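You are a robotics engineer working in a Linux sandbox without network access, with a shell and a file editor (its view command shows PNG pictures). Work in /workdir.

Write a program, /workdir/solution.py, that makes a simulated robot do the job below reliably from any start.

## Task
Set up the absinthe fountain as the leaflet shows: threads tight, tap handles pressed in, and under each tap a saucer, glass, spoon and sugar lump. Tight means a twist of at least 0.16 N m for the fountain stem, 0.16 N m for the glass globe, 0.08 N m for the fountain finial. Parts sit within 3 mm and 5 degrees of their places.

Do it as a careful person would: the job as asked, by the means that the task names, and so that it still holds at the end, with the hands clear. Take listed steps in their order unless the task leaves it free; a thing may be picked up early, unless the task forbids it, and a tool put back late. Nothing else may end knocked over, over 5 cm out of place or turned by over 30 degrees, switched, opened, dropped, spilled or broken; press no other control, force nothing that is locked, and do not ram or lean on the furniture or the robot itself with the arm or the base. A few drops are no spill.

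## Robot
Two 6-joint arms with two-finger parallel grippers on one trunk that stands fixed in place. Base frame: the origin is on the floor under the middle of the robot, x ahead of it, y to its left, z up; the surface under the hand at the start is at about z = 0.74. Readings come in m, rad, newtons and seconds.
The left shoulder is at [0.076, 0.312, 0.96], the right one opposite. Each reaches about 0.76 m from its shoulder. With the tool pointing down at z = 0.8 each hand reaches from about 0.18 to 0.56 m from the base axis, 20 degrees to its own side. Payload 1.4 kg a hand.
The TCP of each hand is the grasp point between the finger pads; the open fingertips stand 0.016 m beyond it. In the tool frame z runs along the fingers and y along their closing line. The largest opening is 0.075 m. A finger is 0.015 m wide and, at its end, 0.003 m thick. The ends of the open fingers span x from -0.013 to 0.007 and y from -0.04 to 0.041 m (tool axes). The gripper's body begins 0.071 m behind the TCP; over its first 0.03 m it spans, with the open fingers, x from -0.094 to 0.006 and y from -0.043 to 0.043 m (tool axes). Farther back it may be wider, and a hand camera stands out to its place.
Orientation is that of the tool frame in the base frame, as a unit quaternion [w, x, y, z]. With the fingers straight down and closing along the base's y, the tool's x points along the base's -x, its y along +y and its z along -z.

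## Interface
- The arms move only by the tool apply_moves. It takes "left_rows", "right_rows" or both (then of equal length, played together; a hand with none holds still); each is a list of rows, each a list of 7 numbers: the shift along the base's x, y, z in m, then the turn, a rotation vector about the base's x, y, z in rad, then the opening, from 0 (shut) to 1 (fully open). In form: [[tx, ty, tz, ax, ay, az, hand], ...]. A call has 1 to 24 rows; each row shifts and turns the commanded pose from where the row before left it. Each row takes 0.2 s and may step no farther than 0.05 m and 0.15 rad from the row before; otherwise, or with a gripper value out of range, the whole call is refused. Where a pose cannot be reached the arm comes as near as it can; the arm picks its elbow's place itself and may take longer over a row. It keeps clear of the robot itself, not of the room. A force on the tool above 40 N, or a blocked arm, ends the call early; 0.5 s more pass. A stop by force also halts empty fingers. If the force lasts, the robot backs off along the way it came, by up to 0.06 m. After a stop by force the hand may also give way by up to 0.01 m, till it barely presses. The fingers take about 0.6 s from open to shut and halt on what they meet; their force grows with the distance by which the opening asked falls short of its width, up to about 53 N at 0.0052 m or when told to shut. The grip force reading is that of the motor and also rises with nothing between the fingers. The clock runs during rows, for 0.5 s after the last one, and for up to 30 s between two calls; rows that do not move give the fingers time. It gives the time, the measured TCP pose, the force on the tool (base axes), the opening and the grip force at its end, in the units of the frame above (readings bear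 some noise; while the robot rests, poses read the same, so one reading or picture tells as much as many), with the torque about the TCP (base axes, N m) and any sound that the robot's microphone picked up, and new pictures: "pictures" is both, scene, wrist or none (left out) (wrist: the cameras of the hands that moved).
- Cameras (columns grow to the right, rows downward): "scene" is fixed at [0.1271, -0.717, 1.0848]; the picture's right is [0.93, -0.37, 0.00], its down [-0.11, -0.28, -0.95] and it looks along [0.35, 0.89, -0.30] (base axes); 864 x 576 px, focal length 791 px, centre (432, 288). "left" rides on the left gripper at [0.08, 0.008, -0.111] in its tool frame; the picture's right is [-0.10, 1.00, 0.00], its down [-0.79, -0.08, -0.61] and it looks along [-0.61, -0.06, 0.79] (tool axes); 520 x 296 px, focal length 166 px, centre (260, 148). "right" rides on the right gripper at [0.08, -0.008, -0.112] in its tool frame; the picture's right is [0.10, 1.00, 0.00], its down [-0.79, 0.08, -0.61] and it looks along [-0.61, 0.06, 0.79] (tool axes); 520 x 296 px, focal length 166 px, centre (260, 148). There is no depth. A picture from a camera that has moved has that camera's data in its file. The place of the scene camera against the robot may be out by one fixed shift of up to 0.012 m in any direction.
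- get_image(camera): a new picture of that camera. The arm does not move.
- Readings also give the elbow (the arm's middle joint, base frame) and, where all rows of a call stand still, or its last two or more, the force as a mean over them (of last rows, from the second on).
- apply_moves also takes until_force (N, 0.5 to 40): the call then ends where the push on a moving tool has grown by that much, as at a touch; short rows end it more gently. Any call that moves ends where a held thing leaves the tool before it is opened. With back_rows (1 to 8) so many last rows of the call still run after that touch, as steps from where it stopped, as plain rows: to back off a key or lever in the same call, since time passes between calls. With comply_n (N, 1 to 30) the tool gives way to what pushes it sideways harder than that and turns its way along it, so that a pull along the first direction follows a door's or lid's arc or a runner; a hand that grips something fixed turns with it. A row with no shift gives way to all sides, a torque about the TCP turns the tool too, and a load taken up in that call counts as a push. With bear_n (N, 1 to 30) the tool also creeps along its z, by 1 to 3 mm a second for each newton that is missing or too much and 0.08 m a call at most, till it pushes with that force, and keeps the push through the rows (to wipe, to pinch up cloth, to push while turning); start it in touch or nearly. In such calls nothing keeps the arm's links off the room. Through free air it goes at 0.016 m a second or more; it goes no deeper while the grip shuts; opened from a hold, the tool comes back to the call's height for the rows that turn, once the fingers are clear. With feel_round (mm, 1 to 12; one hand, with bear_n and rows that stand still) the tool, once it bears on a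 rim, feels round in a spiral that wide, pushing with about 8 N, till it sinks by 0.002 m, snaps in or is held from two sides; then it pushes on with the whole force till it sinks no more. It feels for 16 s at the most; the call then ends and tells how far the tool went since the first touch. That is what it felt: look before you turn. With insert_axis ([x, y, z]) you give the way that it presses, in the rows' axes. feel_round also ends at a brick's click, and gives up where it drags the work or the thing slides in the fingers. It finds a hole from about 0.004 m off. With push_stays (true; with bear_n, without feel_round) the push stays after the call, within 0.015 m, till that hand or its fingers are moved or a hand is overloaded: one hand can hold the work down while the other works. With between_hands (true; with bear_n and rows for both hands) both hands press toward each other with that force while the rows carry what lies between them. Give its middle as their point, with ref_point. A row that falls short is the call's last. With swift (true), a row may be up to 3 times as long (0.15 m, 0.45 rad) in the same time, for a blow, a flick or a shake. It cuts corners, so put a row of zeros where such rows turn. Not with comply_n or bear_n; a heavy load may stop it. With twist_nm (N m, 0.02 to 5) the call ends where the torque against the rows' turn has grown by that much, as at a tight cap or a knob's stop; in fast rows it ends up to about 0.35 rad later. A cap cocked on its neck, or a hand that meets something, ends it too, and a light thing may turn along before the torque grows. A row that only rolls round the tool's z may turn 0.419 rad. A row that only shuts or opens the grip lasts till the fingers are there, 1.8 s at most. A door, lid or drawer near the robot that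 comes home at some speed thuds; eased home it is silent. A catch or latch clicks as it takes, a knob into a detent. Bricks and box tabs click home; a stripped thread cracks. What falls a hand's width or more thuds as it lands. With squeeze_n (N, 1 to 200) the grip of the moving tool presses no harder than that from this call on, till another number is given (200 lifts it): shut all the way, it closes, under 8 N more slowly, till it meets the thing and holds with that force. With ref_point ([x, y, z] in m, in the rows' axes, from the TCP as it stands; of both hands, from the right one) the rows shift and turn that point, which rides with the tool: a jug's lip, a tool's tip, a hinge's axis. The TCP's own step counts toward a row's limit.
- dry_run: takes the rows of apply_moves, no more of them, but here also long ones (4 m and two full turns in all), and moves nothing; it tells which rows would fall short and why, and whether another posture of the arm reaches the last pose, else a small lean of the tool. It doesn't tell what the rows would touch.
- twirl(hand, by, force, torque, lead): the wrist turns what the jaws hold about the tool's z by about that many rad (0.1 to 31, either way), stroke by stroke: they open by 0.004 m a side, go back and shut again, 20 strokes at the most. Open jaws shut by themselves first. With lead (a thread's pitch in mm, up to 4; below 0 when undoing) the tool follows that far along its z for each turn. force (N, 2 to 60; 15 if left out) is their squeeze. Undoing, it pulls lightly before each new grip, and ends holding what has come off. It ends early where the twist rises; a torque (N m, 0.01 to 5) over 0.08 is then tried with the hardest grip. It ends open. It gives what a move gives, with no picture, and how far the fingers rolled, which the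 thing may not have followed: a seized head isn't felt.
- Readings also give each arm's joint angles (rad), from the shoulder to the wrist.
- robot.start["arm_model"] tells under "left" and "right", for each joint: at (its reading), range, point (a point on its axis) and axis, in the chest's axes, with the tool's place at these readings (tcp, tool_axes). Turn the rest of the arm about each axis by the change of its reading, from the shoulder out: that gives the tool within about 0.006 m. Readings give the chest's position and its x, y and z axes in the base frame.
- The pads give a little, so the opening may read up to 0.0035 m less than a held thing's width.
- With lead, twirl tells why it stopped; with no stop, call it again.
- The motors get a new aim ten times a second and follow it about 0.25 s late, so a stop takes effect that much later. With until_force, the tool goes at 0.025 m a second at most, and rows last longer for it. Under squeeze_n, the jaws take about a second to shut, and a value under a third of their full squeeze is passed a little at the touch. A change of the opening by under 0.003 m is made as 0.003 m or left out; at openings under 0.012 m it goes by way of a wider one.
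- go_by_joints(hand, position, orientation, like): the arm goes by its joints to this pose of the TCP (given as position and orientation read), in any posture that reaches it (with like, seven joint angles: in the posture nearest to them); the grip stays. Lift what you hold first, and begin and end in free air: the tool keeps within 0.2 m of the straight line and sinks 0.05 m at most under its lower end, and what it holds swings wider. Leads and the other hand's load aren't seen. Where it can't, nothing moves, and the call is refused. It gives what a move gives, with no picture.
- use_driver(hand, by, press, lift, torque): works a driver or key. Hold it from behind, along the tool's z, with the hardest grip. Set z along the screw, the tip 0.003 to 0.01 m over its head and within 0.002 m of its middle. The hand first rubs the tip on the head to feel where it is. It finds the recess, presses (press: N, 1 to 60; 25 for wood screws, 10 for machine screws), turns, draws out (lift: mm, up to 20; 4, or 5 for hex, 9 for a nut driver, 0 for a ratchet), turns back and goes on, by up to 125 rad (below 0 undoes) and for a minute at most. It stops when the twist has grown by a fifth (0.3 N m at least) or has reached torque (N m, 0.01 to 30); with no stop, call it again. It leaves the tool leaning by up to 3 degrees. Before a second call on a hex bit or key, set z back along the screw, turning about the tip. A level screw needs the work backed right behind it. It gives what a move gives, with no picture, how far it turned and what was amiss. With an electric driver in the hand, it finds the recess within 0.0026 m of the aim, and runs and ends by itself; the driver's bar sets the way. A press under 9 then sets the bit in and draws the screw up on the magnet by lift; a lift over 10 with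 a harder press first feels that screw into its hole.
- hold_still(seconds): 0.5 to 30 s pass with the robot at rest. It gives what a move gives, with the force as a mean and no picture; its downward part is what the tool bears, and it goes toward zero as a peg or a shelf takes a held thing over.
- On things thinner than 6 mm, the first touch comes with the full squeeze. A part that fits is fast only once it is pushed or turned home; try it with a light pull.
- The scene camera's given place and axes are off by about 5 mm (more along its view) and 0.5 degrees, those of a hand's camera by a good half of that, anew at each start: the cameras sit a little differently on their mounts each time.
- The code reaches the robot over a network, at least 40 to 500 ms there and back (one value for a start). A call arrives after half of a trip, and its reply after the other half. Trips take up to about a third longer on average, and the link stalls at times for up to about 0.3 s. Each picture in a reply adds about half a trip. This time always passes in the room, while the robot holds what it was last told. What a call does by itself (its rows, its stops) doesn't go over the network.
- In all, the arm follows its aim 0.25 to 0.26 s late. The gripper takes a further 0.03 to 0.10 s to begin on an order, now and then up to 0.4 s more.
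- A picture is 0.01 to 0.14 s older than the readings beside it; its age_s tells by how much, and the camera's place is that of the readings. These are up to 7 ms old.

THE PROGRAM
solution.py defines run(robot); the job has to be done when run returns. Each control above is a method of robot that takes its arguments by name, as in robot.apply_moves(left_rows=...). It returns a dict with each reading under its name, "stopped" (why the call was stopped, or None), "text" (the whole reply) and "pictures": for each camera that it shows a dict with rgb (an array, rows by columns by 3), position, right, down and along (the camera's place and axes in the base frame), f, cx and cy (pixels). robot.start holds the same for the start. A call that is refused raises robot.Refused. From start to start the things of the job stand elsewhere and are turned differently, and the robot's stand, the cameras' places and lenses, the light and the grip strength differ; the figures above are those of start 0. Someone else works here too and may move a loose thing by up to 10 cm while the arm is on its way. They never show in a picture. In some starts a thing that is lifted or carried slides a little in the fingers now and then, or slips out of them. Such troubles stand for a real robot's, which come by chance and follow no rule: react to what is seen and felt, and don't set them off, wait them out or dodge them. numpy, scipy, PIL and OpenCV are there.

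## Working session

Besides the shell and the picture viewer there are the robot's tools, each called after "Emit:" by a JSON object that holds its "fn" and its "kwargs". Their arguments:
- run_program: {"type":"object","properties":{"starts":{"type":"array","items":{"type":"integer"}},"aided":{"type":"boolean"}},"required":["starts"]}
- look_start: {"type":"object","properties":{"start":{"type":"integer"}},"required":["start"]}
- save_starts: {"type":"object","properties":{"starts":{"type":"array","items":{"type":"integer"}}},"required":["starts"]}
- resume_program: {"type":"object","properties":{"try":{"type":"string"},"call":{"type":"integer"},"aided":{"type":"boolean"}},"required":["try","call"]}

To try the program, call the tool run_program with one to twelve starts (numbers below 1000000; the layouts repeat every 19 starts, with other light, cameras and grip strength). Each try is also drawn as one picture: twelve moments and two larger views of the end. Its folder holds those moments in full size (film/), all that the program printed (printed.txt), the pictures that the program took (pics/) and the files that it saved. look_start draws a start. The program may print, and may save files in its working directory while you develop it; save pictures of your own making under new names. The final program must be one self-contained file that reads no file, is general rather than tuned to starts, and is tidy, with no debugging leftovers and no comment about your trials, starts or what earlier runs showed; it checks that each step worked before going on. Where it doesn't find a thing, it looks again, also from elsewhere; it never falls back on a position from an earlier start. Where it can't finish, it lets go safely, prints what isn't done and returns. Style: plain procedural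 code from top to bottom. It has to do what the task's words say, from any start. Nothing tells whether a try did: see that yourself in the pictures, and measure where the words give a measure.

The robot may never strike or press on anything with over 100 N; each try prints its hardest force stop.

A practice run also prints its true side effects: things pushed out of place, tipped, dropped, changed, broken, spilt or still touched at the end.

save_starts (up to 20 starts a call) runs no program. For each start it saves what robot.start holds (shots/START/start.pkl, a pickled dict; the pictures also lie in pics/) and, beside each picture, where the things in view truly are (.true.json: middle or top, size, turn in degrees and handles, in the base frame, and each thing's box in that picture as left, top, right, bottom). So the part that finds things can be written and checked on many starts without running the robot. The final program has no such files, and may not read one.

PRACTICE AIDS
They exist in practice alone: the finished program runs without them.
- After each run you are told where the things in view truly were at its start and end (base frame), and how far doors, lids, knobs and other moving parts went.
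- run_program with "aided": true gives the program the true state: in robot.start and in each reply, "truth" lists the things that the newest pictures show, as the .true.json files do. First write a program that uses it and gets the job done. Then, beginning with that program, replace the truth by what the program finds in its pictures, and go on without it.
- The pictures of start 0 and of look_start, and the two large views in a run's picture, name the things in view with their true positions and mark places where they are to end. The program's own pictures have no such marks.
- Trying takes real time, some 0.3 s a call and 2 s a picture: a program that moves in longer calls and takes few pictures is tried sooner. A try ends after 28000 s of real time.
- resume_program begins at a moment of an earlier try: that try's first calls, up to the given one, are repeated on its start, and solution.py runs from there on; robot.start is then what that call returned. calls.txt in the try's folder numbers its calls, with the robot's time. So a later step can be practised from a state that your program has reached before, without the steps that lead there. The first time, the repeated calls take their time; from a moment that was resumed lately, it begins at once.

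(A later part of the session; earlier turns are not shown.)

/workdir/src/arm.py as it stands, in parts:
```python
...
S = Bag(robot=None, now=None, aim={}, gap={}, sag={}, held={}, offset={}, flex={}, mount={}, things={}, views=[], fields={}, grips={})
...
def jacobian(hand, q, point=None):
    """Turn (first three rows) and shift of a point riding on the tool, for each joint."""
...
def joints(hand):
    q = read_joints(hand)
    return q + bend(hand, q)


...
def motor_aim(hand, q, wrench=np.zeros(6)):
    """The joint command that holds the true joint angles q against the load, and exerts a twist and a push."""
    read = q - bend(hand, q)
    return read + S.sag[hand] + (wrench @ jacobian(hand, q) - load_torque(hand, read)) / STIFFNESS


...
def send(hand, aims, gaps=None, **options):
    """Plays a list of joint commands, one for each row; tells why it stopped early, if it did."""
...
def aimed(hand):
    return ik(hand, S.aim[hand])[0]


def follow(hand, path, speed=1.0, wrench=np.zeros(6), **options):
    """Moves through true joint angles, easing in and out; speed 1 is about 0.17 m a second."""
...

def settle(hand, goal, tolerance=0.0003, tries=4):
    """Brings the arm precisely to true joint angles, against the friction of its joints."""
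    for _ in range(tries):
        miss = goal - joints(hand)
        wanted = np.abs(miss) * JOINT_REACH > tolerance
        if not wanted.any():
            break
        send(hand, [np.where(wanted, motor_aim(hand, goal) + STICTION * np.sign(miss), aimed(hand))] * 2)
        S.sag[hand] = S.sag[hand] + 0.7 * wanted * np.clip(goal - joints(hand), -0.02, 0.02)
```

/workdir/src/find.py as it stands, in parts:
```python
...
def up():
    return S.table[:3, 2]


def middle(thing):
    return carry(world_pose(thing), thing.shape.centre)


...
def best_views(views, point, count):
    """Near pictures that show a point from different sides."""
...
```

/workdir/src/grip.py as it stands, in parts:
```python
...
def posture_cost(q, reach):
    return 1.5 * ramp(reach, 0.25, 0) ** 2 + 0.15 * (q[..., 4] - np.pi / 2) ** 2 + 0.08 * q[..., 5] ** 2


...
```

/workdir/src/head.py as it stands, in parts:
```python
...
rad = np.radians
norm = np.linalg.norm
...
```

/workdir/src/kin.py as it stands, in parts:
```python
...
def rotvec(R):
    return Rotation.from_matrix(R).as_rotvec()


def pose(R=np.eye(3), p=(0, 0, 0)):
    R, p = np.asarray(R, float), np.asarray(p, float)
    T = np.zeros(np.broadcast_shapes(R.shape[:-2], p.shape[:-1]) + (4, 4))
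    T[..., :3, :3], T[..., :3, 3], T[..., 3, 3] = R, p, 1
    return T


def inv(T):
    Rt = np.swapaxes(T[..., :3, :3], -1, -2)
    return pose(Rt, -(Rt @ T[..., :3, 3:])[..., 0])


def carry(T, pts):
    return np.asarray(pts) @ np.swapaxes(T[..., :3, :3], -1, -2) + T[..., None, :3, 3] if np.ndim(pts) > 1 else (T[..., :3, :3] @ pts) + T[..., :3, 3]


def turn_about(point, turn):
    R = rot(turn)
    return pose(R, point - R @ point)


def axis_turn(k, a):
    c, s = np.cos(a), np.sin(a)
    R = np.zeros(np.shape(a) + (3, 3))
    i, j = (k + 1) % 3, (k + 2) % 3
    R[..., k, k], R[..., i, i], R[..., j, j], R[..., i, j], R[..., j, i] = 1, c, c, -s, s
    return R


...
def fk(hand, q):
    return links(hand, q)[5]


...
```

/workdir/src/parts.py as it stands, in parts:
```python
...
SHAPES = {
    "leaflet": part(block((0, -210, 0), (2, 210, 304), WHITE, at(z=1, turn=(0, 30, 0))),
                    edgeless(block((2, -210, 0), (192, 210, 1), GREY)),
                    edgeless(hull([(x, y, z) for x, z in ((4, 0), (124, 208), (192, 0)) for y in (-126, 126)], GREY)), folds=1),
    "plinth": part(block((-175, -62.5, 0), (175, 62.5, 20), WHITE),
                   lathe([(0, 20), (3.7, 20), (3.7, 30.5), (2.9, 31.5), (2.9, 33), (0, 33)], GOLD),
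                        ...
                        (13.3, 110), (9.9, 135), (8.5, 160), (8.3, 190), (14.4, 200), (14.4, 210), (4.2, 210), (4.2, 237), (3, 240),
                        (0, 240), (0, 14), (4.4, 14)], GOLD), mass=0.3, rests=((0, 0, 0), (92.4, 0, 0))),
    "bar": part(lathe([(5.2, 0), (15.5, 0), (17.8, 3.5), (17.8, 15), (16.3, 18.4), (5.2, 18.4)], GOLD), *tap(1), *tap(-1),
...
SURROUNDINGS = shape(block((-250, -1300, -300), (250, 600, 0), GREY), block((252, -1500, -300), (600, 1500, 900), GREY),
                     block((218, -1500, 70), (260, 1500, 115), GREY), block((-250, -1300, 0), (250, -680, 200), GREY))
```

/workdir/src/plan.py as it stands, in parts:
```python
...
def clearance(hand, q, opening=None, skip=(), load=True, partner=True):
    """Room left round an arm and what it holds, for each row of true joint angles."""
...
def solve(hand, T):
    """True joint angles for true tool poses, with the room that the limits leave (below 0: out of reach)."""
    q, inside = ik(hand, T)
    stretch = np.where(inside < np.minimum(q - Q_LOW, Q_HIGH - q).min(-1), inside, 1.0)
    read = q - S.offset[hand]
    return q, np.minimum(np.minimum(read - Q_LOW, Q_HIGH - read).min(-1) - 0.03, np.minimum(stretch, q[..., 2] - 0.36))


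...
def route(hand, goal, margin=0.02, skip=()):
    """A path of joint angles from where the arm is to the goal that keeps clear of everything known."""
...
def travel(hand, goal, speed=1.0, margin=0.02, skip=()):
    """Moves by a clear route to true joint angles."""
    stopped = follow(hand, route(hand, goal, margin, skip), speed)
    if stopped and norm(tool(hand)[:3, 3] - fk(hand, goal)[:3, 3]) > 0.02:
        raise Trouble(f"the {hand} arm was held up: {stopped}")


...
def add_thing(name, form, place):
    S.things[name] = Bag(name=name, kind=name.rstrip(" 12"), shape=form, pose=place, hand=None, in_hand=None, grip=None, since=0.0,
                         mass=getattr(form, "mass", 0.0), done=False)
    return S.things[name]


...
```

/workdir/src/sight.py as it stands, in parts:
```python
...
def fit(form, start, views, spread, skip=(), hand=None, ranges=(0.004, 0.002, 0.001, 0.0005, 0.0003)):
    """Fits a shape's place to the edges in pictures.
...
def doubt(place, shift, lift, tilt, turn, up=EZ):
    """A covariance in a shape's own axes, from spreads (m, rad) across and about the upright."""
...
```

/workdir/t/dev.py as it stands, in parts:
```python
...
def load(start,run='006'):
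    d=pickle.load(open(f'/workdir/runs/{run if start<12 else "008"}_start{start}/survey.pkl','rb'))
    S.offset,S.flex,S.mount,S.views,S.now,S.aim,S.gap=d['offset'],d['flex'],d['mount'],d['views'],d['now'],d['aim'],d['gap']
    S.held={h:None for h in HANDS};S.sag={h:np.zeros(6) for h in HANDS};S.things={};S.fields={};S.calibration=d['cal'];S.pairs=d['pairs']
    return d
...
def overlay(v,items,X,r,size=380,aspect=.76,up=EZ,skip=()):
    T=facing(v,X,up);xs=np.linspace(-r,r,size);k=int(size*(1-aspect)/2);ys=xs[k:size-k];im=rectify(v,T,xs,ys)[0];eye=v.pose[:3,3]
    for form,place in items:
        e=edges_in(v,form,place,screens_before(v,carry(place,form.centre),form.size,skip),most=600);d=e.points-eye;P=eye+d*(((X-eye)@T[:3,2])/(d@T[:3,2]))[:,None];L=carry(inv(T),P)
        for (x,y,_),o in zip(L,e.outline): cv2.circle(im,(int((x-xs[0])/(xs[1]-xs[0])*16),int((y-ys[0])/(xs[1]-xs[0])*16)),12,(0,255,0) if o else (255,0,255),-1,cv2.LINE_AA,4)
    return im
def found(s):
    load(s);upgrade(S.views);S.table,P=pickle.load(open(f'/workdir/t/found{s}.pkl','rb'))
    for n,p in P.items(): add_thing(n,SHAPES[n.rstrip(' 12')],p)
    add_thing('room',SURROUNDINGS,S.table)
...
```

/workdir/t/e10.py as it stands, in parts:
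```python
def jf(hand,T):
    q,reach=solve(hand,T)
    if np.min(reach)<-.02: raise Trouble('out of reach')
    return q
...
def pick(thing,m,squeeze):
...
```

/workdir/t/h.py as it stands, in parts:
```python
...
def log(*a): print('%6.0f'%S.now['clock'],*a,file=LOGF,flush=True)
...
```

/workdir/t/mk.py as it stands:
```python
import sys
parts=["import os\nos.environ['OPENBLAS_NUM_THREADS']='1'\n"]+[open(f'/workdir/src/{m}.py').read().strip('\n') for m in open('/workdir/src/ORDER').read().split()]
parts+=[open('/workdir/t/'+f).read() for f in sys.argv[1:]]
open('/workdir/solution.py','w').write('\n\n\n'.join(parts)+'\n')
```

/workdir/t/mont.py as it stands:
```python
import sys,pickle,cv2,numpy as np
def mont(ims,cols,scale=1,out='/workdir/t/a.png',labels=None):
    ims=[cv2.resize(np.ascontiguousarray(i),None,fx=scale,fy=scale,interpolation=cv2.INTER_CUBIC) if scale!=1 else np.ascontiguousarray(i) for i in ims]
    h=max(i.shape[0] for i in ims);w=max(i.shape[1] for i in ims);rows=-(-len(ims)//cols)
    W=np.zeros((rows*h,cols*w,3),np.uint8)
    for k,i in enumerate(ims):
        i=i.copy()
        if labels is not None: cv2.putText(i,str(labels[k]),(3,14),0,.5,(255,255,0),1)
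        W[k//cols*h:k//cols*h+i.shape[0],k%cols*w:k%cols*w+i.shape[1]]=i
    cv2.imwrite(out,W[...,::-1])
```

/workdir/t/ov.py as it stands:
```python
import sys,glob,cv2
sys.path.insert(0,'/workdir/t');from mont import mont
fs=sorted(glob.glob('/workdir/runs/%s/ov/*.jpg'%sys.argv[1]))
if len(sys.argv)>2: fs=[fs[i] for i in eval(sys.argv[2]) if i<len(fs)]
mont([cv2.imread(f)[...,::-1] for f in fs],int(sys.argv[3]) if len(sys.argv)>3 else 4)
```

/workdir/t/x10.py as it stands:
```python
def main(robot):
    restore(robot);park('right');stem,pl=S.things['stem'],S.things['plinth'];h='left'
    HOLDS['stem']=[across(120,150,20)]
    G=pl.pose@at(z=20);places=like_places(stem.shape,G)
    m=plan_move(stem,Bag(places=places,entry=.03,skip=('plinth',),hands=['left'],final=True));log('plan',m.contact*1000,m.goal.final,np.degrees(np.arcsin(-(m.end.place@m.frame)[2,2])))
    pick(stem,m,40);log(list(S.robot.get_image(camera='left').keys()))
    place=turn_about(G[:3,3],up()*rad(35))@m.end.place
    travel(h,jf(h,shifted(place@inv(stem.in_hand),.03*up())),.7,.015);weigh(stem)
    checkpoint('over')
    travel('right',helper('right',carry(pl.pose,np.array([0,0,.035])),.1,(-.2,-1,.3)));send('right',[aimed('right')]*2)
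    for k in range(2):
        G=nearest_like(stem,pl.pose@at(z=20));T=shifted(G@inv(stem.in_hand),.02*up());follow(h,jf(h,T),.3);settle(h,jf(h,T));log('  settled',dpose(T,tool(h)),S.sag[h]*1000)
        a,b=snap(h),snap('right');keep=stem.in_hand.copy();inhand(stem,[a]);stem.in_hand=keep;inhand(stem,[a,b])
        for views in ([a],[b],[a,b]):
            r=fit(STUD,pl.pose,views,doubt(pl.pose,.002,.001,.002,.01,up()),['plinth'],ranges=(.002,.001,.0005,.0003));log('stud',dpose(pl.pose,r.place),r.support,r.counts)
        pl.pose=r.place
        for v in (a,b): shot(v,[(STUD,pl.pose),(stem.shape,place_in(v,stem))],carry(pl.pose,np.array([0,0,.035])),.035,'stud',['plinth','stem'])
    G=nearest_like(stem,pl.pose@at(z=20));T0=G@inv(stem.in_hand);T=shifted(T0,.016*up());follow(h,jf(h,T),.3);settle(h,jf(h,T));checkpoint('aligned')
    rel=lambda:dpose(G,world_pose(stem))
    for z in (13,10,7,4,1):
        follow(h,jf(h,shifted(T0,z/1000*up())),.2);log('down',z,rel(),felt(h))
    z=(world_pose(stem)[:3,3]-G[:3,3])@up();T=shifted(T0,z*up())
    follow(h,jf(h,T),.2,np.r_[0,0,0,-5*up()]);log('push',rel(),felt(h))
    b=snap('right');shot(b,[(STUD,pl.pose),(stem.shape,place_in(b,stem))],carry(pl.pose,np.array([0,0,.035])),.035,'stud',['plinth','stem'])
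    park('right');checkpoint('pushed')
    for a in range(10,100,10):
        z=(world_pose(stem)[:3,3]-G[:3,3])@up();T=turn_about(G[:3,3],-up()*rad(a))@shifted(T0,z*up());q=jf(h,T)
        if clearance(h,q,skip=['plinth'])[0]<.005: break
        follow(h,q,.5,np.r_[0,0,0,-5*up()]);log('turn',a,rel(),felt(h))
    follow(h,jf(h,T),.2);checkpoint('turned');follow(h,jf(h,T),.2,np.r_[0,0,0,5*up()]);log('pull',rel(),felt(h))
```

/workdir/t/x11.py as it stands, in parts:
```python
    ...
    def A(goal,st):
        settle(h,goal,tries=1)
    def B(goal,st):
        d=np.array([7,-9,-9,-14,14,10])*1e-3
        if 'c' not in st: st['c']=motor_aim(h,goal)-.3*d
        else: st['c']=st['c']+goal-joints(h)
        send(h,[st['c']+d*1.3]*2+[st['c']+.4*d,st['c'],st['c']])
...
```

View /workdir/t/a.png

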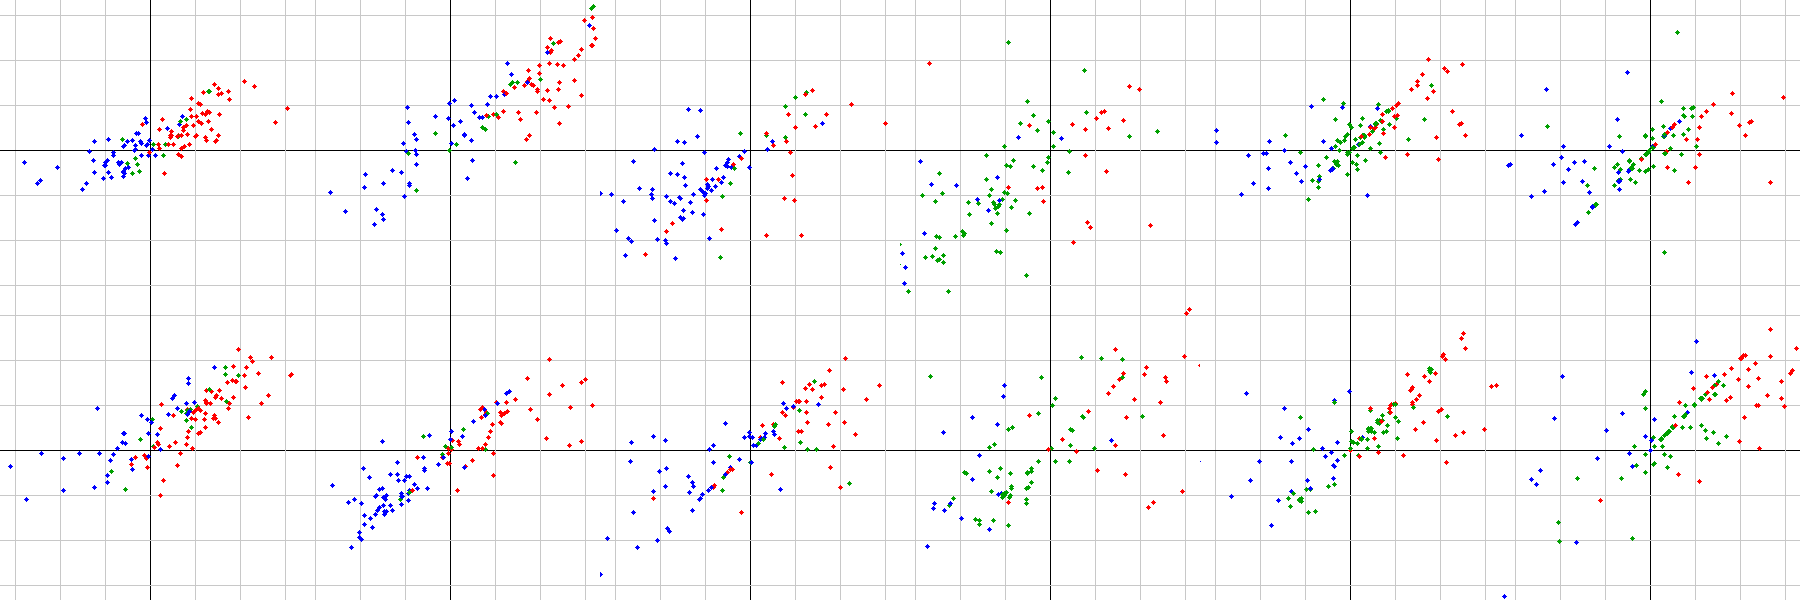

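```bash
cd /workdir; python3 - <<'E'
a=open('src/arm.py').read()
a=a[:a.index('def settle')]+'''def settle(hand, goal, point=np.zeros(3), tolerance=0.0008, tries=7):
    """Brings a point that rides on the tool precisely to where it is at the goal's true joint angles."""
    for turn in range(tries):
        q = joints(hand)
        here = carry(fk(hand, q), point)
        miss, step = carry(fk(hand, goal), point) - here, (goal - q) * (np.abs(goal - q) > 0.012)
        if norm(miss) < tolerance * (1 + turn / 10) and np.abs(step).max() < 0.025:
            break
        J = jacobian(hand, q, here)[3:]
        step[:3] += np.linalg.solve(J[:, :3].T @ J[:, :3] + 0.002 * np.eye(3), J[:, :3].T @ (miss - J @ step))
        send(hand, [aimed(hand) + np.clip(step, -0.04, 0.04)] * 2)
    S.sag[hand] = S.sag[hand] + aimed(hand) - motor_aim(hand, goal)
'''
open('src/arm.py','w').write(a)
p=open('src/plan.py').read()
p=p.replace('''    stopped = follow(hand, route(hand, goal, margin, skip), speed)
''','''    path, S.sag[hand] = route(hand, goal, margin, skip), np.zeros(6)
    stopped = follow(hand, path, speed)
''')
open('src/plan.py','w').write(p)
p=open('src/parts.py').read()
p=p.replace("GOLD), mass=0.3, rests=((0, 0, 0), (92.4","GOLD), mass=0.52, rests=((0, 0, 0), (92.4")
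open('src/parts.py','w').write(p)
x=open('t/x10.py').read()
x=x.replace("pick(stem,m,40);log(list(S.robot.get_image(camera='left').keys()))","pick(stem,m,40)")
x=x.replace("place=turn_about(G[:3,3],up()*rad(35))@m.end.place","""place=m.end.place
    for a in range(12):
        P=turn_about(G[:3,3],up()*rad(5))@place;q,r=solve(h,P@inv(stem.in_hand))
        if r<.1 or clearance(h,q,skip=['plinth'])[0]<.02: break
        place=P
    log('shifted',a*5)""")
x=x.replace("settle(h,jf(h,T))","settle(h,jf(h,T),stem.in_hand[:3,3])")
open('t/x10.py','w').write(x)
E
python3 t/mk.py h.py e10.py x10.py
```

```text
(no output)
```

Emit:
{"fn": "run_program", "kwargs": {"starts": [5]}}

```text
start 5: the program ran to its end; ended at 20 s after 11 calls; force stops 0; side effects: af stem is still touched; picture: runs/011_start5/film.png
truly, at the start (base frame, m): marble plinth middle [0.481, 0.224, 0.756], turned -90.0 degrees; tap bar middle [0.351, 0.246, 0.777], turned -85.0 degrees; rubber washer middle [0.35, 0.442, 0.757], turned -110.0 degrees; ice guard middle [0.468, -0.293, 0.796], turned 174.0 degrees; fountain lid middle [0.493, -0.024, 0.758], turned -107.0 degrees; bistro saucer middle [0.417, 0.741, 0.75], turned -84.0 degrees; absinthe glass middle [0.665, 0.591, 0.802], turned 6.0 degrees; absinthe spoon middle [0.526, 0.564, 0.753], turned 178.0 degrees; sugar lump middle [0.474, -0.186, 0.752], turned -92.0 degrees; bistro saucer middle [0.547, 0.713, 0.75], turned -97.0 degrees; absinthe glass middle [0.67, 0.727, 0.802], turned 0.0 degrees; absinthe spoon middle [0.523, 0.484, 0.753], turned 178.0 degrees; sugar lump middle [0.482, -0.219, 0.752], turned -62.0 degrees; fountain stem middle [0.718, 0.498, 0.86], turned -155.0 degrees; glass globe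 middle [0.679, -0.152, 0.797], turned 169.0 degrees; fountain finial middle [0.545, -0.116, 0.751], turned -4.0 degrees
truly, at the end (base frame, m): marble plinth middle [0.481, 0.224, 0.756], turned -90.0 degrees; tap bar middle [0.351, 0.246, 0.777], turned -85.0 degrees; rubber washer middle [0.35, 0.442, 0.757], turned -110.0 degrees; ice guard middle [0.468, -0.293, 0.796], turned 174.0 degrees; fountain lid middle [0.493, -0.024, 0.758], turned -107.0 degrees; bistro saucer middle [0.417, 0.741, 0.75], turned -84.0 degrees; absinthe glass middle [0.665, 0.591, 0.802], turned 6.0 degrees; absinthe spoon middle [0.526, 0.564, 0.753], turned 178.0 degrees; sugar lump middle [0.474, -0.186, 0.752], turned -92.0 degrees; bistro saucer middle [0.547, 0.713, 0.75], turned -97.0 degrees; absinthe glass middle [0.67, 0.727, 0.802], turned 0.0 degrees; absinthe spoon middle [0.523, 0.484, 0.753], turned 178.0 degrees; sugar lump middle [0.482, -0.219, 0.752], turned -62.0 degrees; fountain stem middle [0.721, 0.499, 0.896], turned -155.0 degrees; glass globe middle [0.679, -0.152, 0.797], turned 169.0 degrees; fountain finial middle [0.545, -0.116, 0.751], turned -4.0 degrees
Traceback (most recent call last):
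  File "solution.py", line 1526, in run
    try: main(robot)
         ~~~~^^^^^^^
  File "solution.py", line 1594, in main
    travel(h,jf(h,shifted(place@inv(stem.in_hand),.03*up())),.7,.015);weigh(stem)
             ~~^^^^^^^^^^^^^^^^^^^^^^^^^^^^^^^^^^^^^^^^^^^^^
  File "solution.py", line 1535, in jf
    if np.min(reach)<-.02: raise Trouble('out of reach')
                           ^^^^^^^^^^^^^^^^^^^^^^^^^^^^^
<run_path>.Trouble: out of reach
```

```bash
cd /workdir; cat runs/011*/log.txt | cut -c1-220; python3 t/ov.py 011_start5 "range(3,20)" 5
```

```text
     3 plan [  0.    0.  124.6] True 14.560095618787999
     9 refit stem d[ 0.8 -1.5  0.3] r[-0.2  0.1  0. ] sup 0.49 [183]
    12   arrive d[0.1 1.3 1.6] r[ 0.  -0.1 -0. ]
    13   settled d[0.4 0.4 0.4] r[ 0. -0. -0.] [ 2.7  5.  -2.2  3.3  1.1  0.3]
    13 refit stem d[0.5 0.1 0.5] r[-0.  0. -0.] sup 0.46 [185 147]
    13   settled d[-0.2  0.2 -0.1] r[ 0.  -0.1 -0. ] [ 2.6  4.   2.6 -0.9  1.1  0.2]
    16   grip F[-1.04, -0.06, 0.43] M[0.08, 0.04, 0.02] | lagF[0.3 0.4 0.2] M[ -5  13 -11] gap 24.8 grip 34
    16   expected width 25.4 d[0.7 0.1 0.8] r[ 0.2 -0.3  0.2]
    20   lifted d[3.6 0.3 3.8] r[ 0.6 -1.1  0. ] F[0.24, 0.11, -4.76] M[0.01, 0.03, 0.01] | lagF[-6.6 -2.   1.5] M[11 -4 22] gap 24.8 grip 34
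    20 inhand stem d[-3.3 -0.5  9.6] r[ 0.  -4.2 -0.3] sup 0.49 [130] sd [ 4.3 38.7 29.7  4.4  0.5  1.5]
    20 shifted 0
    20 Traceback (most recent call last):
  File "solution.py", line 1526, in run
    try: main(robot)
         ~~~~^^^^^^^
  File "solution.py", line 1594, in main
    travel(h,jf(h,shifted(place@inv(stem.in_hand),.03*up())),.7,.015);weigh(stem)
             ~~^^^^^^^^^^^^^^^^^^^^^^^^^^^^^^^^^^^^^^^^^^^^^
  File "solution.py", line 1535, in jf
    if np.min(reach)<-.02: raise Trouble('out of reach')
                           ^^^^^^^^^^^^^^^^^^^^^^^^^^^^^
<run_path>.Trouble: out of reach
Traceback (most recent call last):
  File "/workdir/t/ov.py", line 5, in <module>
    mont([cv2.imread(f)[...,::-1] for f in fs],int(sys.argv[3]) if len(sys.argv)>3 else 4)
    ~~~~^^^^^^^^^^^^^^^^^^^^^^^^^^^^^^^^^^^^^^^^^^^^^^^^^^^^^^^^^^^^^^^^^^^^^^^^^^^^^^^^^^
  File "/workdir/t/mont.py", line 4, in mont
    h=max(i.shape[0] for i in ims);w=max(i.shape[1] for i in ims);rows=-(-len(ims)//cols)
ValueError: max() iterable argument is empty
```

View /workdir/t/a.png

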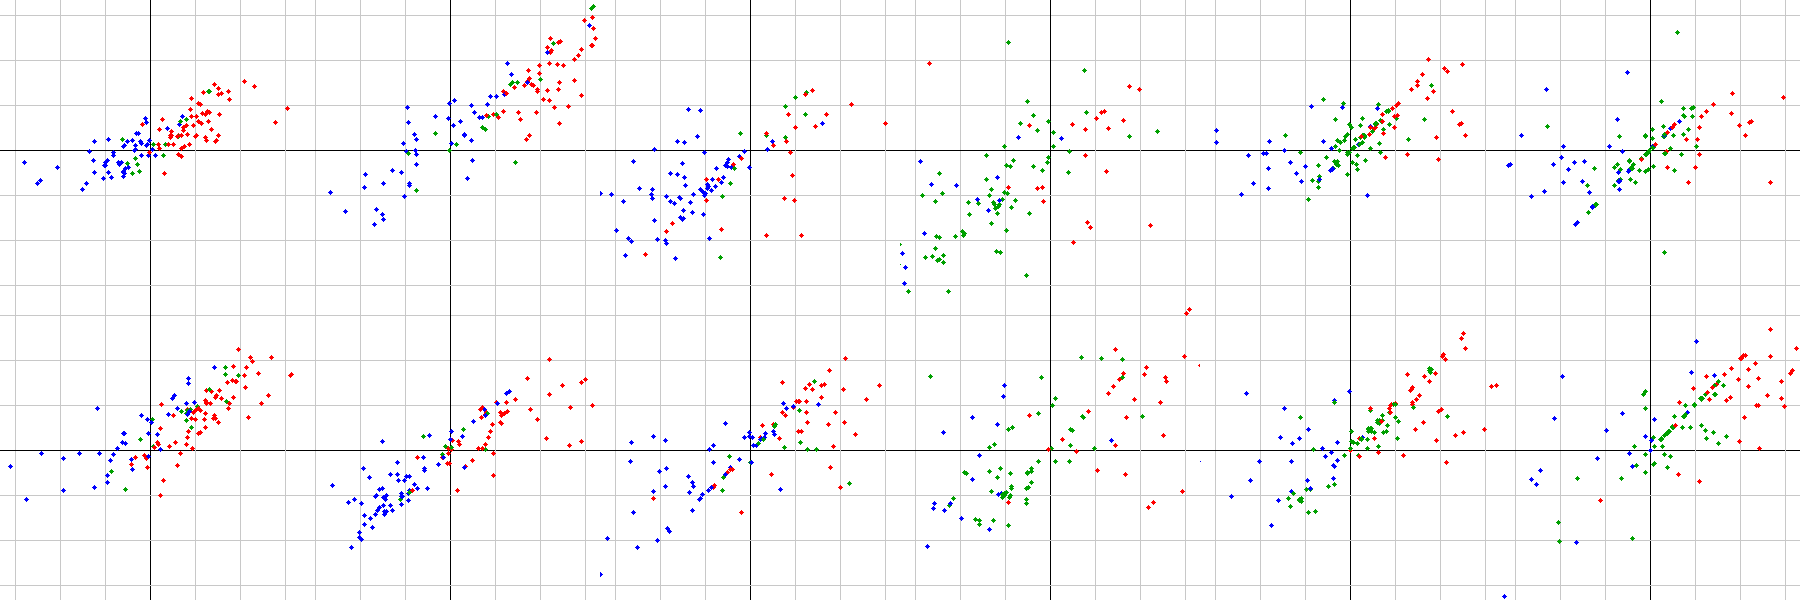

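```bash
cd /workdir; cat >> t/e10.py <<'E'
def stroke_of(hand,frame,place,opening,skip,lift=0.0,most=130):
    a=rad(np.arange(-180,180,5));P=place@pose(axis_turn(2,-a));ok=np.ones(len(a),bool)
    for z in {0,lift}:
        q,r=solve(hand,pose(p=z*up())@P@frame);ok&=r>.04;ok[ok]=clearance(hand,q[ok],opening,skip,load=False,partner=False)>.006
    runs=[np.argmin(np.r_[np.roll(ok,-k),False][:most//5+2]*(np.arange(most//5+2)<=most//5)) for k in range(len(a))]
    cost=[-n+posture_cost(np.roll(q,-k,0)[:max(n,1)],np.roll(r,-k)[:max(n,1)]).mean() for k,n in enumerate(runs)]
    k=np.argmin(cost);log('stroke',''.join('#' if o else '.' for o in np.roll(ok,-k)));return P[k],rad(5*(runs[k]-1))
E
python3 - <<'E'
x=open('/workdir/t/x10.py').read()
i,j=x.index("place=m.end.place"),x.index("log('shifted',a*5)")
x=x[:i]+"place,span=stroke_of(h,inv(stem.in_hand),G,.04,['stem'],.03)"+x[j+len("log('shifted',a*5)"):]
x=x.replace("range(10,100,10)","range(10,int(np.degrees(span))+1,10)")
open('/workdir/t/x10.py','w').write(x)
E
sed -i 's/mass=0.52/mass=0.48/' src/parts.py
python3 t/mk.py h.py e10.py x10.py
cat > t/lg.sh <<'E'
#!/bin/bash
# usage: lg.sh run [tail lines]
d=$(ls -d /workdir/runs/$1* | tail -1); tail -n ${2:-200} $d/log.txt | cut -c1-${3:-200}
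E
chmod +x t/lg.sh
```

```text
(no output)
```

Emit:
{"fn": "run_program", "kwargs": {"starts": [3]}}

```text
start 3: the program ran to its end; ended at 113 s after 66 calls; force stops 0; side effects: af stem is still touched; picture: runs/012_start3/film.png
truly, at the start (base frame, m): marble plinth middle [0.444, 0.275, 0.756], turned -93.0 degrees; tap bar middle [0.307, 0.257, 0.777], turned -102.0 degrees; rubber washer middle [0.306, 0.457, 0.757], turned -79.0 degrees; ice guard middle [0.455, -0.071, 0.796], turned 166.0 degrees; fountain lid middle [0.538, -0.276, 0.758], turned -125.0 degrees; bistro saucer middle [0.341, 0.729, 0.75], turned 118.0 degrees; absinthe glass middle [0.629, 0.566, 0.802], turned 93.0 degrees; absinthe spoon middle [0.494, 0.593, 0.753], turned 169.0 degrees; sugar lump middle [0.374, -0.245, 0.752], turned -130.0 degrees; bistro saucer middle [0.49, 0.728, 0.75], turned -174.0 degrees; absinthe glass middle [0.608, 0.681, 0.802], turned 0.0 degrees; absinthe spoon middle [0.479, 0.514, 0.753], turned 169.0 degrees; sugar lump middle [0.359, -0.276, 0.752], turned -100.0 degrees; fountain stem middle [0.685, 0.487, 0.86], turned -84.0 degrees; glass globe middle [0.624, -0.062, 0.81], turned -96.0 degrees; fountain finial middle [0.304, 0.069, 0.751], turned 120.0 degrees
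truly, at the end (base frame, m): marble plinth middle [0.444, 0.276, 0.756], turned -93.0 degrees; tap bar middle [0.307, 0.257, 0.777], turned -102.0 degrees; rubber washer middle [0.306, 0.457, 0.757], turned -79.0 degrees; ice guard middle [0.455, -0.071, 0.796], turned 166.0 degrees; fountain lid middle [0.538, -0.276, 0.758], turned -125.0 degrees; bistro saucer middle [0.341, 0.729, 0.75], turned 118.0 degrees; absinthe glass middle [0.629, 0.566, 0.802], turned 93.0 degrees; absinthe spoon middle [0.494, 0.593, 0.753], turned 169.0 degrees; sugar lump middle [0.374, -0.245, 0.752], turned -130.0 degrees; bistro saucer middle [0.49, 0.728, 0.75], turned -174.0 degrees; absinthe glass middle [0.608, 0.681, 0.802], turned 0.0 degrees; absinthe spoon middle [0.479, 0.514, 0.753], turned 169.0 degrees; sugar lump middle [0.359, -0.276, 0.752], turned -100.0 degrees; fountain stem middle [0.452, 0.27, 0.912], turned -143.0 degrees; glass globe middle [0.624, -0.062, 0.81], turned -96.0 degrees; fountain finial middle [0.304, 0.069, 0.751], turned 120.0 degrees
solution.py:1566: RuntimeWarning: divide by zero encountered in divide
  per=-load_torque(hand,q)/thing.mass;log('  mass by joint (g)',1000*np.mean(out,0)/per,'arm',100*per)
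```

```bash
cd /workdir; t/lg.sh 012; python3 t/ov.py 012_start3 "range(3,20)" 5
```

```text
     4 plan [  0.    0.  142.1] True 24.379012877086794
     9 refit stem d[-1.3 -1.2 -0.2] r[-0.1  0.   0. ] sup 0.50 [191]
    12   arrive d[-0.8 -0.7  2.1] r[ 0.1 -0.1 -0.2]
    13   settled d[-0.1 -0.1  0.2] r[ 0.1 -0.1 -0.2] [ 1.3 11.  -9.9  2.4  1.9  1.3]
    13 refit stem d[ 0.3  0.1 -0. ] r[ 0. -0.  0.] sup 0.46 [190 146]
    13   settled d[-0.4 -0.1  0.2] r[ 0.1 -0.  -0.2] [ 1.  10.2 -8.9  2.7  1.5  1.3]
    15   grip F[-1.16, -0.1, 0.21] M[-0.03, -0.04, -0.01] | lagF[-1.2 -0.9  0.1] M[ 10 -14  20] gap 21.6 grip 36
    15   expected width 20.8 d[0.2 0.5 0.1] r[-0.  -0.1 -0.1]
    19   lifted d[ 3.5  0.9 -1.8] r[ 0.1 -0.6 -0.1] F[1.7, 0.72, -4.29] M[0.03, 0.0, -0.01] | lagF[-12.5  -5.8   0.6] M[  62 -151  125] gap 21.6 grip 36
    19 inhand stem d[ 0.1 -0.   0.4] r[0. 0. 0.] sup 0.45 [126] sd [12.2 34.2 29.5  4.1  1.5  1.4]
    19 stroke #############################.........................................##
    32   weigh F[0.17, 0.06, -4.42] M[-0.05, 0.0, 0.01] | lagF[-0.1 -0.6  2. ] M[-20  25  29] gap 21.1 grip 34
    36   weigh F[0.05, -0.07, -3.67] M[-0.03, 0.05, -0.02] | lagF[ 0.1  3.1 -2.7] M[  -7  -42 -101] gap 21.1 grip 33
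    36   mass by joint (g) [  -inf  483.3  447.9  665.   449.8 6412.7] arm [   0.  -328.6 -245.8  -15.2  139.2   -0.7]
    36 checkpoint over call 17 cpu 2
    54   settled d[ 1.1 -1.1  0.3] r[ 0.1 -0.4 -0. ] [ 5.8  5.9  3.1 -3.4 -0.1 -0.9]
    54 inhand stem d[ 0.5  0.3 -2.1] r[-0.1  0.7  0.1] sup 0.44 [123] sd [11.3 32.4 29.5  3.8  1.4  1.4]
    54 inhand stem d[-0.7  0.3 -1.5] r[-0.1  0.2  0.1] sup 0.51 [123 179] sd [ 3.4 13.2 29.5  1.5  0.4  0.8]
    54 stud d[0. 0. 0.] r[0. 0. 0.] 0.0 [0]
    54 stud d[-0.9 -0.1 -0.2] r[ 0. -0.  0.] 0.446635722126649 [24]
    54 stud d[-0.9 -0.1 -0.2] r[ 0. -0.  0.] 0.446635722126649 [ 0 24]
    62   settled d[-0.2 -1.1 -0.1] r[ 0.2  0.  -0.1] [ 2.   7.2 -4.7  1.3  0.3 -0.9]
    62 inhand stem d[ 1.1  0.  -2. ] r[-0.   0.9 -0. ] sup 0.44 [124] sd [11.4 32.8 29.6  3.8  1.4  1.4]
    62 inhand stem d[-0.2 -0.1 -1.2] r[ 0.   0.2 -0.1] sup 0.49 [123 182] sd [ 3.4 13.1 29.6  1.5  0.4  0.7]
    62 stud d[0. 0. 0.] r[0. 0. 0.] 0.0 [0]
    62 stud d[-0.1  0.4  0.2] r[-0. -0. -0.] 0.38741012141222025 [21]
    62 stud d[-0.1  0.4  0.2] r[-0. -0. -0.] 0.38741012141222025 [ 0 21]
    67 checkpoint aligned call 42 cpu 2
    69 down 13 d[-0.2  0.3 13.8] r[ 0.  -0.7 -0. ] F[0.2, -1.3, -4.1] M[0.0, 0.07, 0.0] | lagF[ 6.8 -7.8  1.2] M[ 75 163 303] gap 21.1 grip 34
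    70 down 10 d[ 1.   0.4 11.8] r[-0.1 -0.9 -0. ] F[-0.8, 0.3, -3.3] M[-0.05, 0.0, -0.01] | lagF[  7.6 -10.7   1.2] M[104 196 396] gap 21.1 grip 34
    71 down 7 d[ 2.5 -1.4 10.8] r[-0.2 -1.2 -0.2] F[1.3, -1.9, -2.2] M[-0.13, 0.08, -0.04] | lagF[ 7.7 -9.8  0.2] M[106 189 388] gap 21.1 grip 34
    73 down 4 d[ 2.9  0.5 10.3] r[-0.  -1.3 -0.1] F[1.3, -0.1, -2.2] M[-0.09, 0.12, -0.03] | lagF[  7.7 -10.7  -1. ] M[123 180 398] gap 21.1 grip 34
    74 down 1 d[ 3.6  1.3 10.2] r[ 0.3 -1.6 -0. ] F[-1.2, -0.5, -0.9] M[-0.11, 0.1, -0.02] | lagF[ 8.  -8.8 -2.5] M[114 158 341] gap 21.1 grip 34
    76 push d[ 2.4 -0.1  9.5] r[-0.1 -1.3  0. ] F[1.1, -0.3, 0.3] M[0.0, 0.01, 0.0] | lagF[  8.  -12.1  -1.4] M[ 91 245 460] gap 21.1 grip 33
    84 checkpoint pushed call 51 cpu 2
    86 turn 10 d[ 2.1 -0.2  9.8] r[-0.5 -1.6 -9.6] F[1.6, -0.4, 1.1] M[0.03, -0.06, 0.02] | lagF[ 7.6 -7.4 -2.4] M[ 10 226 275] gap 21.1 grip 33
    88 turn 20 d[ 0.3 -1.3 10.1] r[ -0.5  -1.2 -19.9] F[0.1, -0.1, -0.2] M[0.0, -0.01, 0.06] | lagF[ 8.6 -4.8 -2.5] M[-19 233 203] gap 21.1 grip 34
    90 turn 30 d[-1.  -0.9  9.8] r[ -0.8  -1.1 -30. ] F[1.0, -0.5, -0.5] M[-0.04, 0.01, 0.03] | lagF[10.6 -4.5 -2.7] M[ -2 244 170] gap 21.1 grip 34
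    92 turn 40 d[-2.2 -1.   9.5] r[ -0.8  -0.7 -40.1] F[1.4, -2.0, -0.9] M[-0.05, -0.03, 0.01] | lagF[ 9.9 -2.  -3.8] M[  4 184  87] gap 21.1 grip 33
    94 turn 50 d[-2.  -1.2  9.1] r[ -0.6  -0.5 -50.3] F[3.5, -1.1, -0.6] M[0.04, -0.12, -0.02] | lagF[ 8.6  0.5 -3.1] M[-17 175  20] gap 21.1 grip 33
    96 turn 60 d[-1.7 -1.8  9.1] r[ -0.6  -0.7 -59.9] F[1.0, 0.5, -0.6] M[-0.04, -0.09, 0.0] | lagF[10.7  2.4 -3.1] M[-22 203 -39] gap 21.1 grip 33
    97 turn 70 d[-3.3 -2.2  8.9] r[ -1.   -0.6 -70.1] F[-0.2, 0.0, 0.4] M[0.0, 0.01, 0.0] | lagF[13.2  1.8 -4.5] M[ -1 204 -59] gap 21.1 grip 33
    99 turn 80 d[-3.9 -2.6  9.2] r[ -1.1  -0.3 -80. ] F[-1.3, -0.6, 1.0] M[-0.03, 0.01, 0.01] | lagF[14.6  4.2 -6.5] M[ -29  183 -136] gap 21.1 grip 33
   101 turn 90 d[-3.3 -2.7  9.3] r[ -0.9  -0.4 -90.4] F[-0.9, -0.8, -0.4] M[-0.05, -0.04, 0.01] | lagF[14.8  4.8 -4.7] M[  -5  244 -181] gap 21.1 grip 33
   103 turn 100 d[-3.4 -2.9  9.6] r[  -1.    -0.5 -100.3] F[-2.2, 0.2, 0.7] M[0.04, 0.09, 0.08] | lagF[15.7  6.8 -3.9] M[  16  299 -271] gap 21.1 grip 33
   105 turn 110 d[-2.8 -3.2 10. ] r[  -1.5   -0.6 -110.3] F[-1.3, -1.6, 0.0] M[-0.04, 0.02, 0.0] | lagF[12.2  7.6 -3.1] M[  42  282 -312] gap 21.1 grip 33
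   107 turn 120 d[-2.7 -3.  10.1] r[  -0.8   -0.1 -120. ] F[-1.3, -1.1, 0.1] M[-0.01, -0.01, 0.02] | lagF[18.3 19.3 -1.6] M[  -8  471 -726] gap 21.1 grip 33
   109 turn 130 d[-3.  -1.1  9.9] r[  -1.6    0.3 -130.1] F[-1.9, -2.3, 0.5] M[-0.09, 0.02, 0.02] | lagF[10.9 12.4 -3.1] M[-106  248 -483] gap 21.1 grip 33
   111 checkpoint turned call 65 cpu 3
   113 pull d[ 15.8 -11.6  30.2] r[   1.6   -4.5 -130.6] F[1.4, 0.3, -4.6] M[0.06, 0.0, 0.0] | lagF[ 8.4 15.1  3.2] M[ -70  244 -579] gap 21.1 grip 33
```

View /workdir/t/a.png

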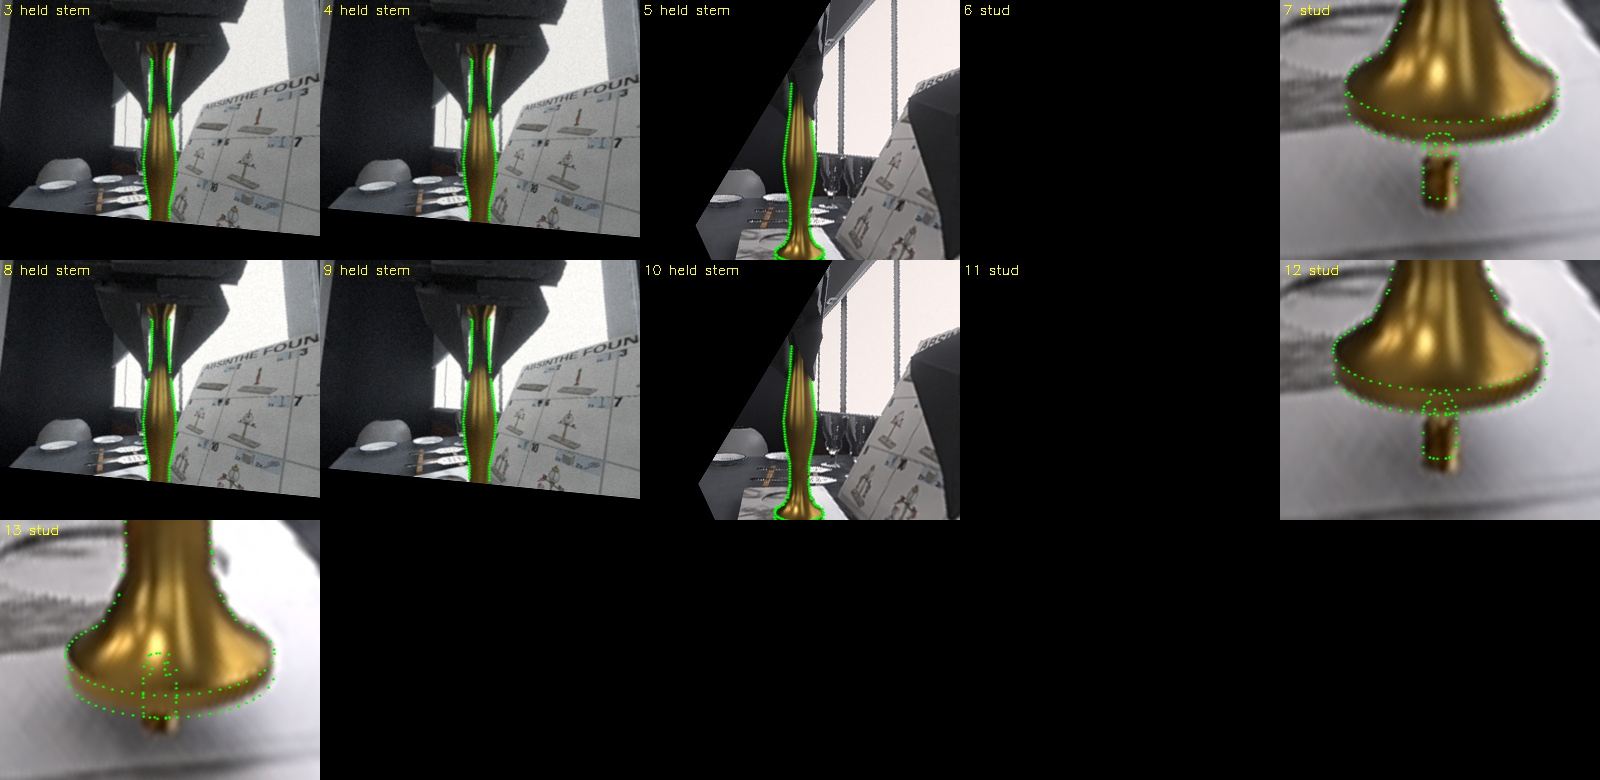

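```bash
cd /workdir; cat >> t/dev.py <<'E'
def state(run,cp):
    d=pickle.load(open(f'/workdir/runs/{run}/cp_{cp}.pkl','rb'));things=d.pop('things');held=d.pop('held');S.__dict__.update(d);S.things={}
    for n,t in things.items(): add_thing(n,SURROUNDINGS if n=='room' else SHAPES[n.rstrip(' 12')],t['pose']).__dict__.update(t)
    S.held={h:S.things.get(n) for h,n in held.items()}
    C=pickle.load(open(f'/workdir/runs/{run}/calls.pkl','rb'));S.now=[c[3] for c in C if c[0]<=S.count and c[1]!='get_image'][-1]
    S.views=pickle.load(open(f'/workdir/runs/{run}/views.pkl','rb'));return S.views
def dpose(A,B):
    return 'd%s r%s'%(((B[:3,3]-A[:3,3])*1000).round(1),np.degrees(rotvec(B[:3,:3]@A[:3,:3].T)).round(2))
E
cat > t/v11.py <<'E'
exec(open('/workdir/t/dev.py').read())
V=state('012_start3','aligned');pl=S.things['plinth'];v=V[6]
print(v.hand,np.degrees(v.q),v.pose[:3,3]-pl.pose[:3,3],pl.pose[:3,3])
ims=[overlay(v,[(pl.shape,pl.pose)],pl.pose[:3,3]+[0,-.03,.02],.13,800,skip=['plinth'])]
r=fit(pl.shape,pl.pose,[v],doubt(pl.pose,.003,.003,.02,.02),['plinth']);print(dpose(pl.pose,r.place),r.support,r.counts,1000*np.sqrt(np.diag(r.spread)))
ims.append(overlay(v,[(pl.shape,r.place)],pl.pose[:3,3]+[0,-.03,.02],.13,800,skip=['plinth']))
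mont(ims,2)
found(3);pl=S.things['plinth']
for v in best_views(S.views,middle(pl),12):
    r=fit(pl.shape,pl.pose,[v],doubt(pl.pose,.003,.003,.02,.02),['plinth']);print(v.hand,dpose(pl.pose,r.place),round(r.support,2),r.counts)
E
python3 t/v11.py
```

```text
right [35.993 56.608 60.559 29.02  76.169 25.434] [-0.048 -0.263  0.146] [0.439 0.276 0.742]
d[ 0.1  0.5 -3.9] r[-0.05  0.37  0.19] 0.6240249659925649 [227] [10.982  4.061  3.426  0.942  0.485  0.847]
left d[ 0.  0. -2.] r[-0.06  0.09  0.02] 0.6 [242]
left d[-0.5 -0.2 -2.9] r[0.07 0.28 0.15] 0.47 [286]
right d[ 0.   0.1 -3.1] r[-0.31  0.16 -0.01] 0.67 [272]
left d[-1.  -0.1 -1.9] r[ 0.28 -0.07  0.17] 0.49 [230]
left d[-0.4  0.4 -3.8] r[-0.24  0.11  0.1 ] 0.47 [239]
left d[ 0.1 -0.4 -3. ] r[-0.3   0.03  0.03] 0.5 [322]
right d[ 0.5 -0.5 -3.2] r[-0.18  0.41 -0.03] 0.55 [259]
left d[-0.9  0.1 -2.3] r[ 0.17 -0.08  0.18] 0.44 [263]
left d[-0.6 -0.4 -2.4] r[-0.14  0.21 -0.01] 0.5 [319]
right d[ 0.   0.3 -3.5] r[-0.09  0.23 -0.04] 0.66 [272]
right d[ 2.  -1.7 -4.1] r[-0.42  0.58 -0.17] 0.54 [181]
right d[0. 0. 0.] r[0. 0. 0.] 0.0 [0]
```

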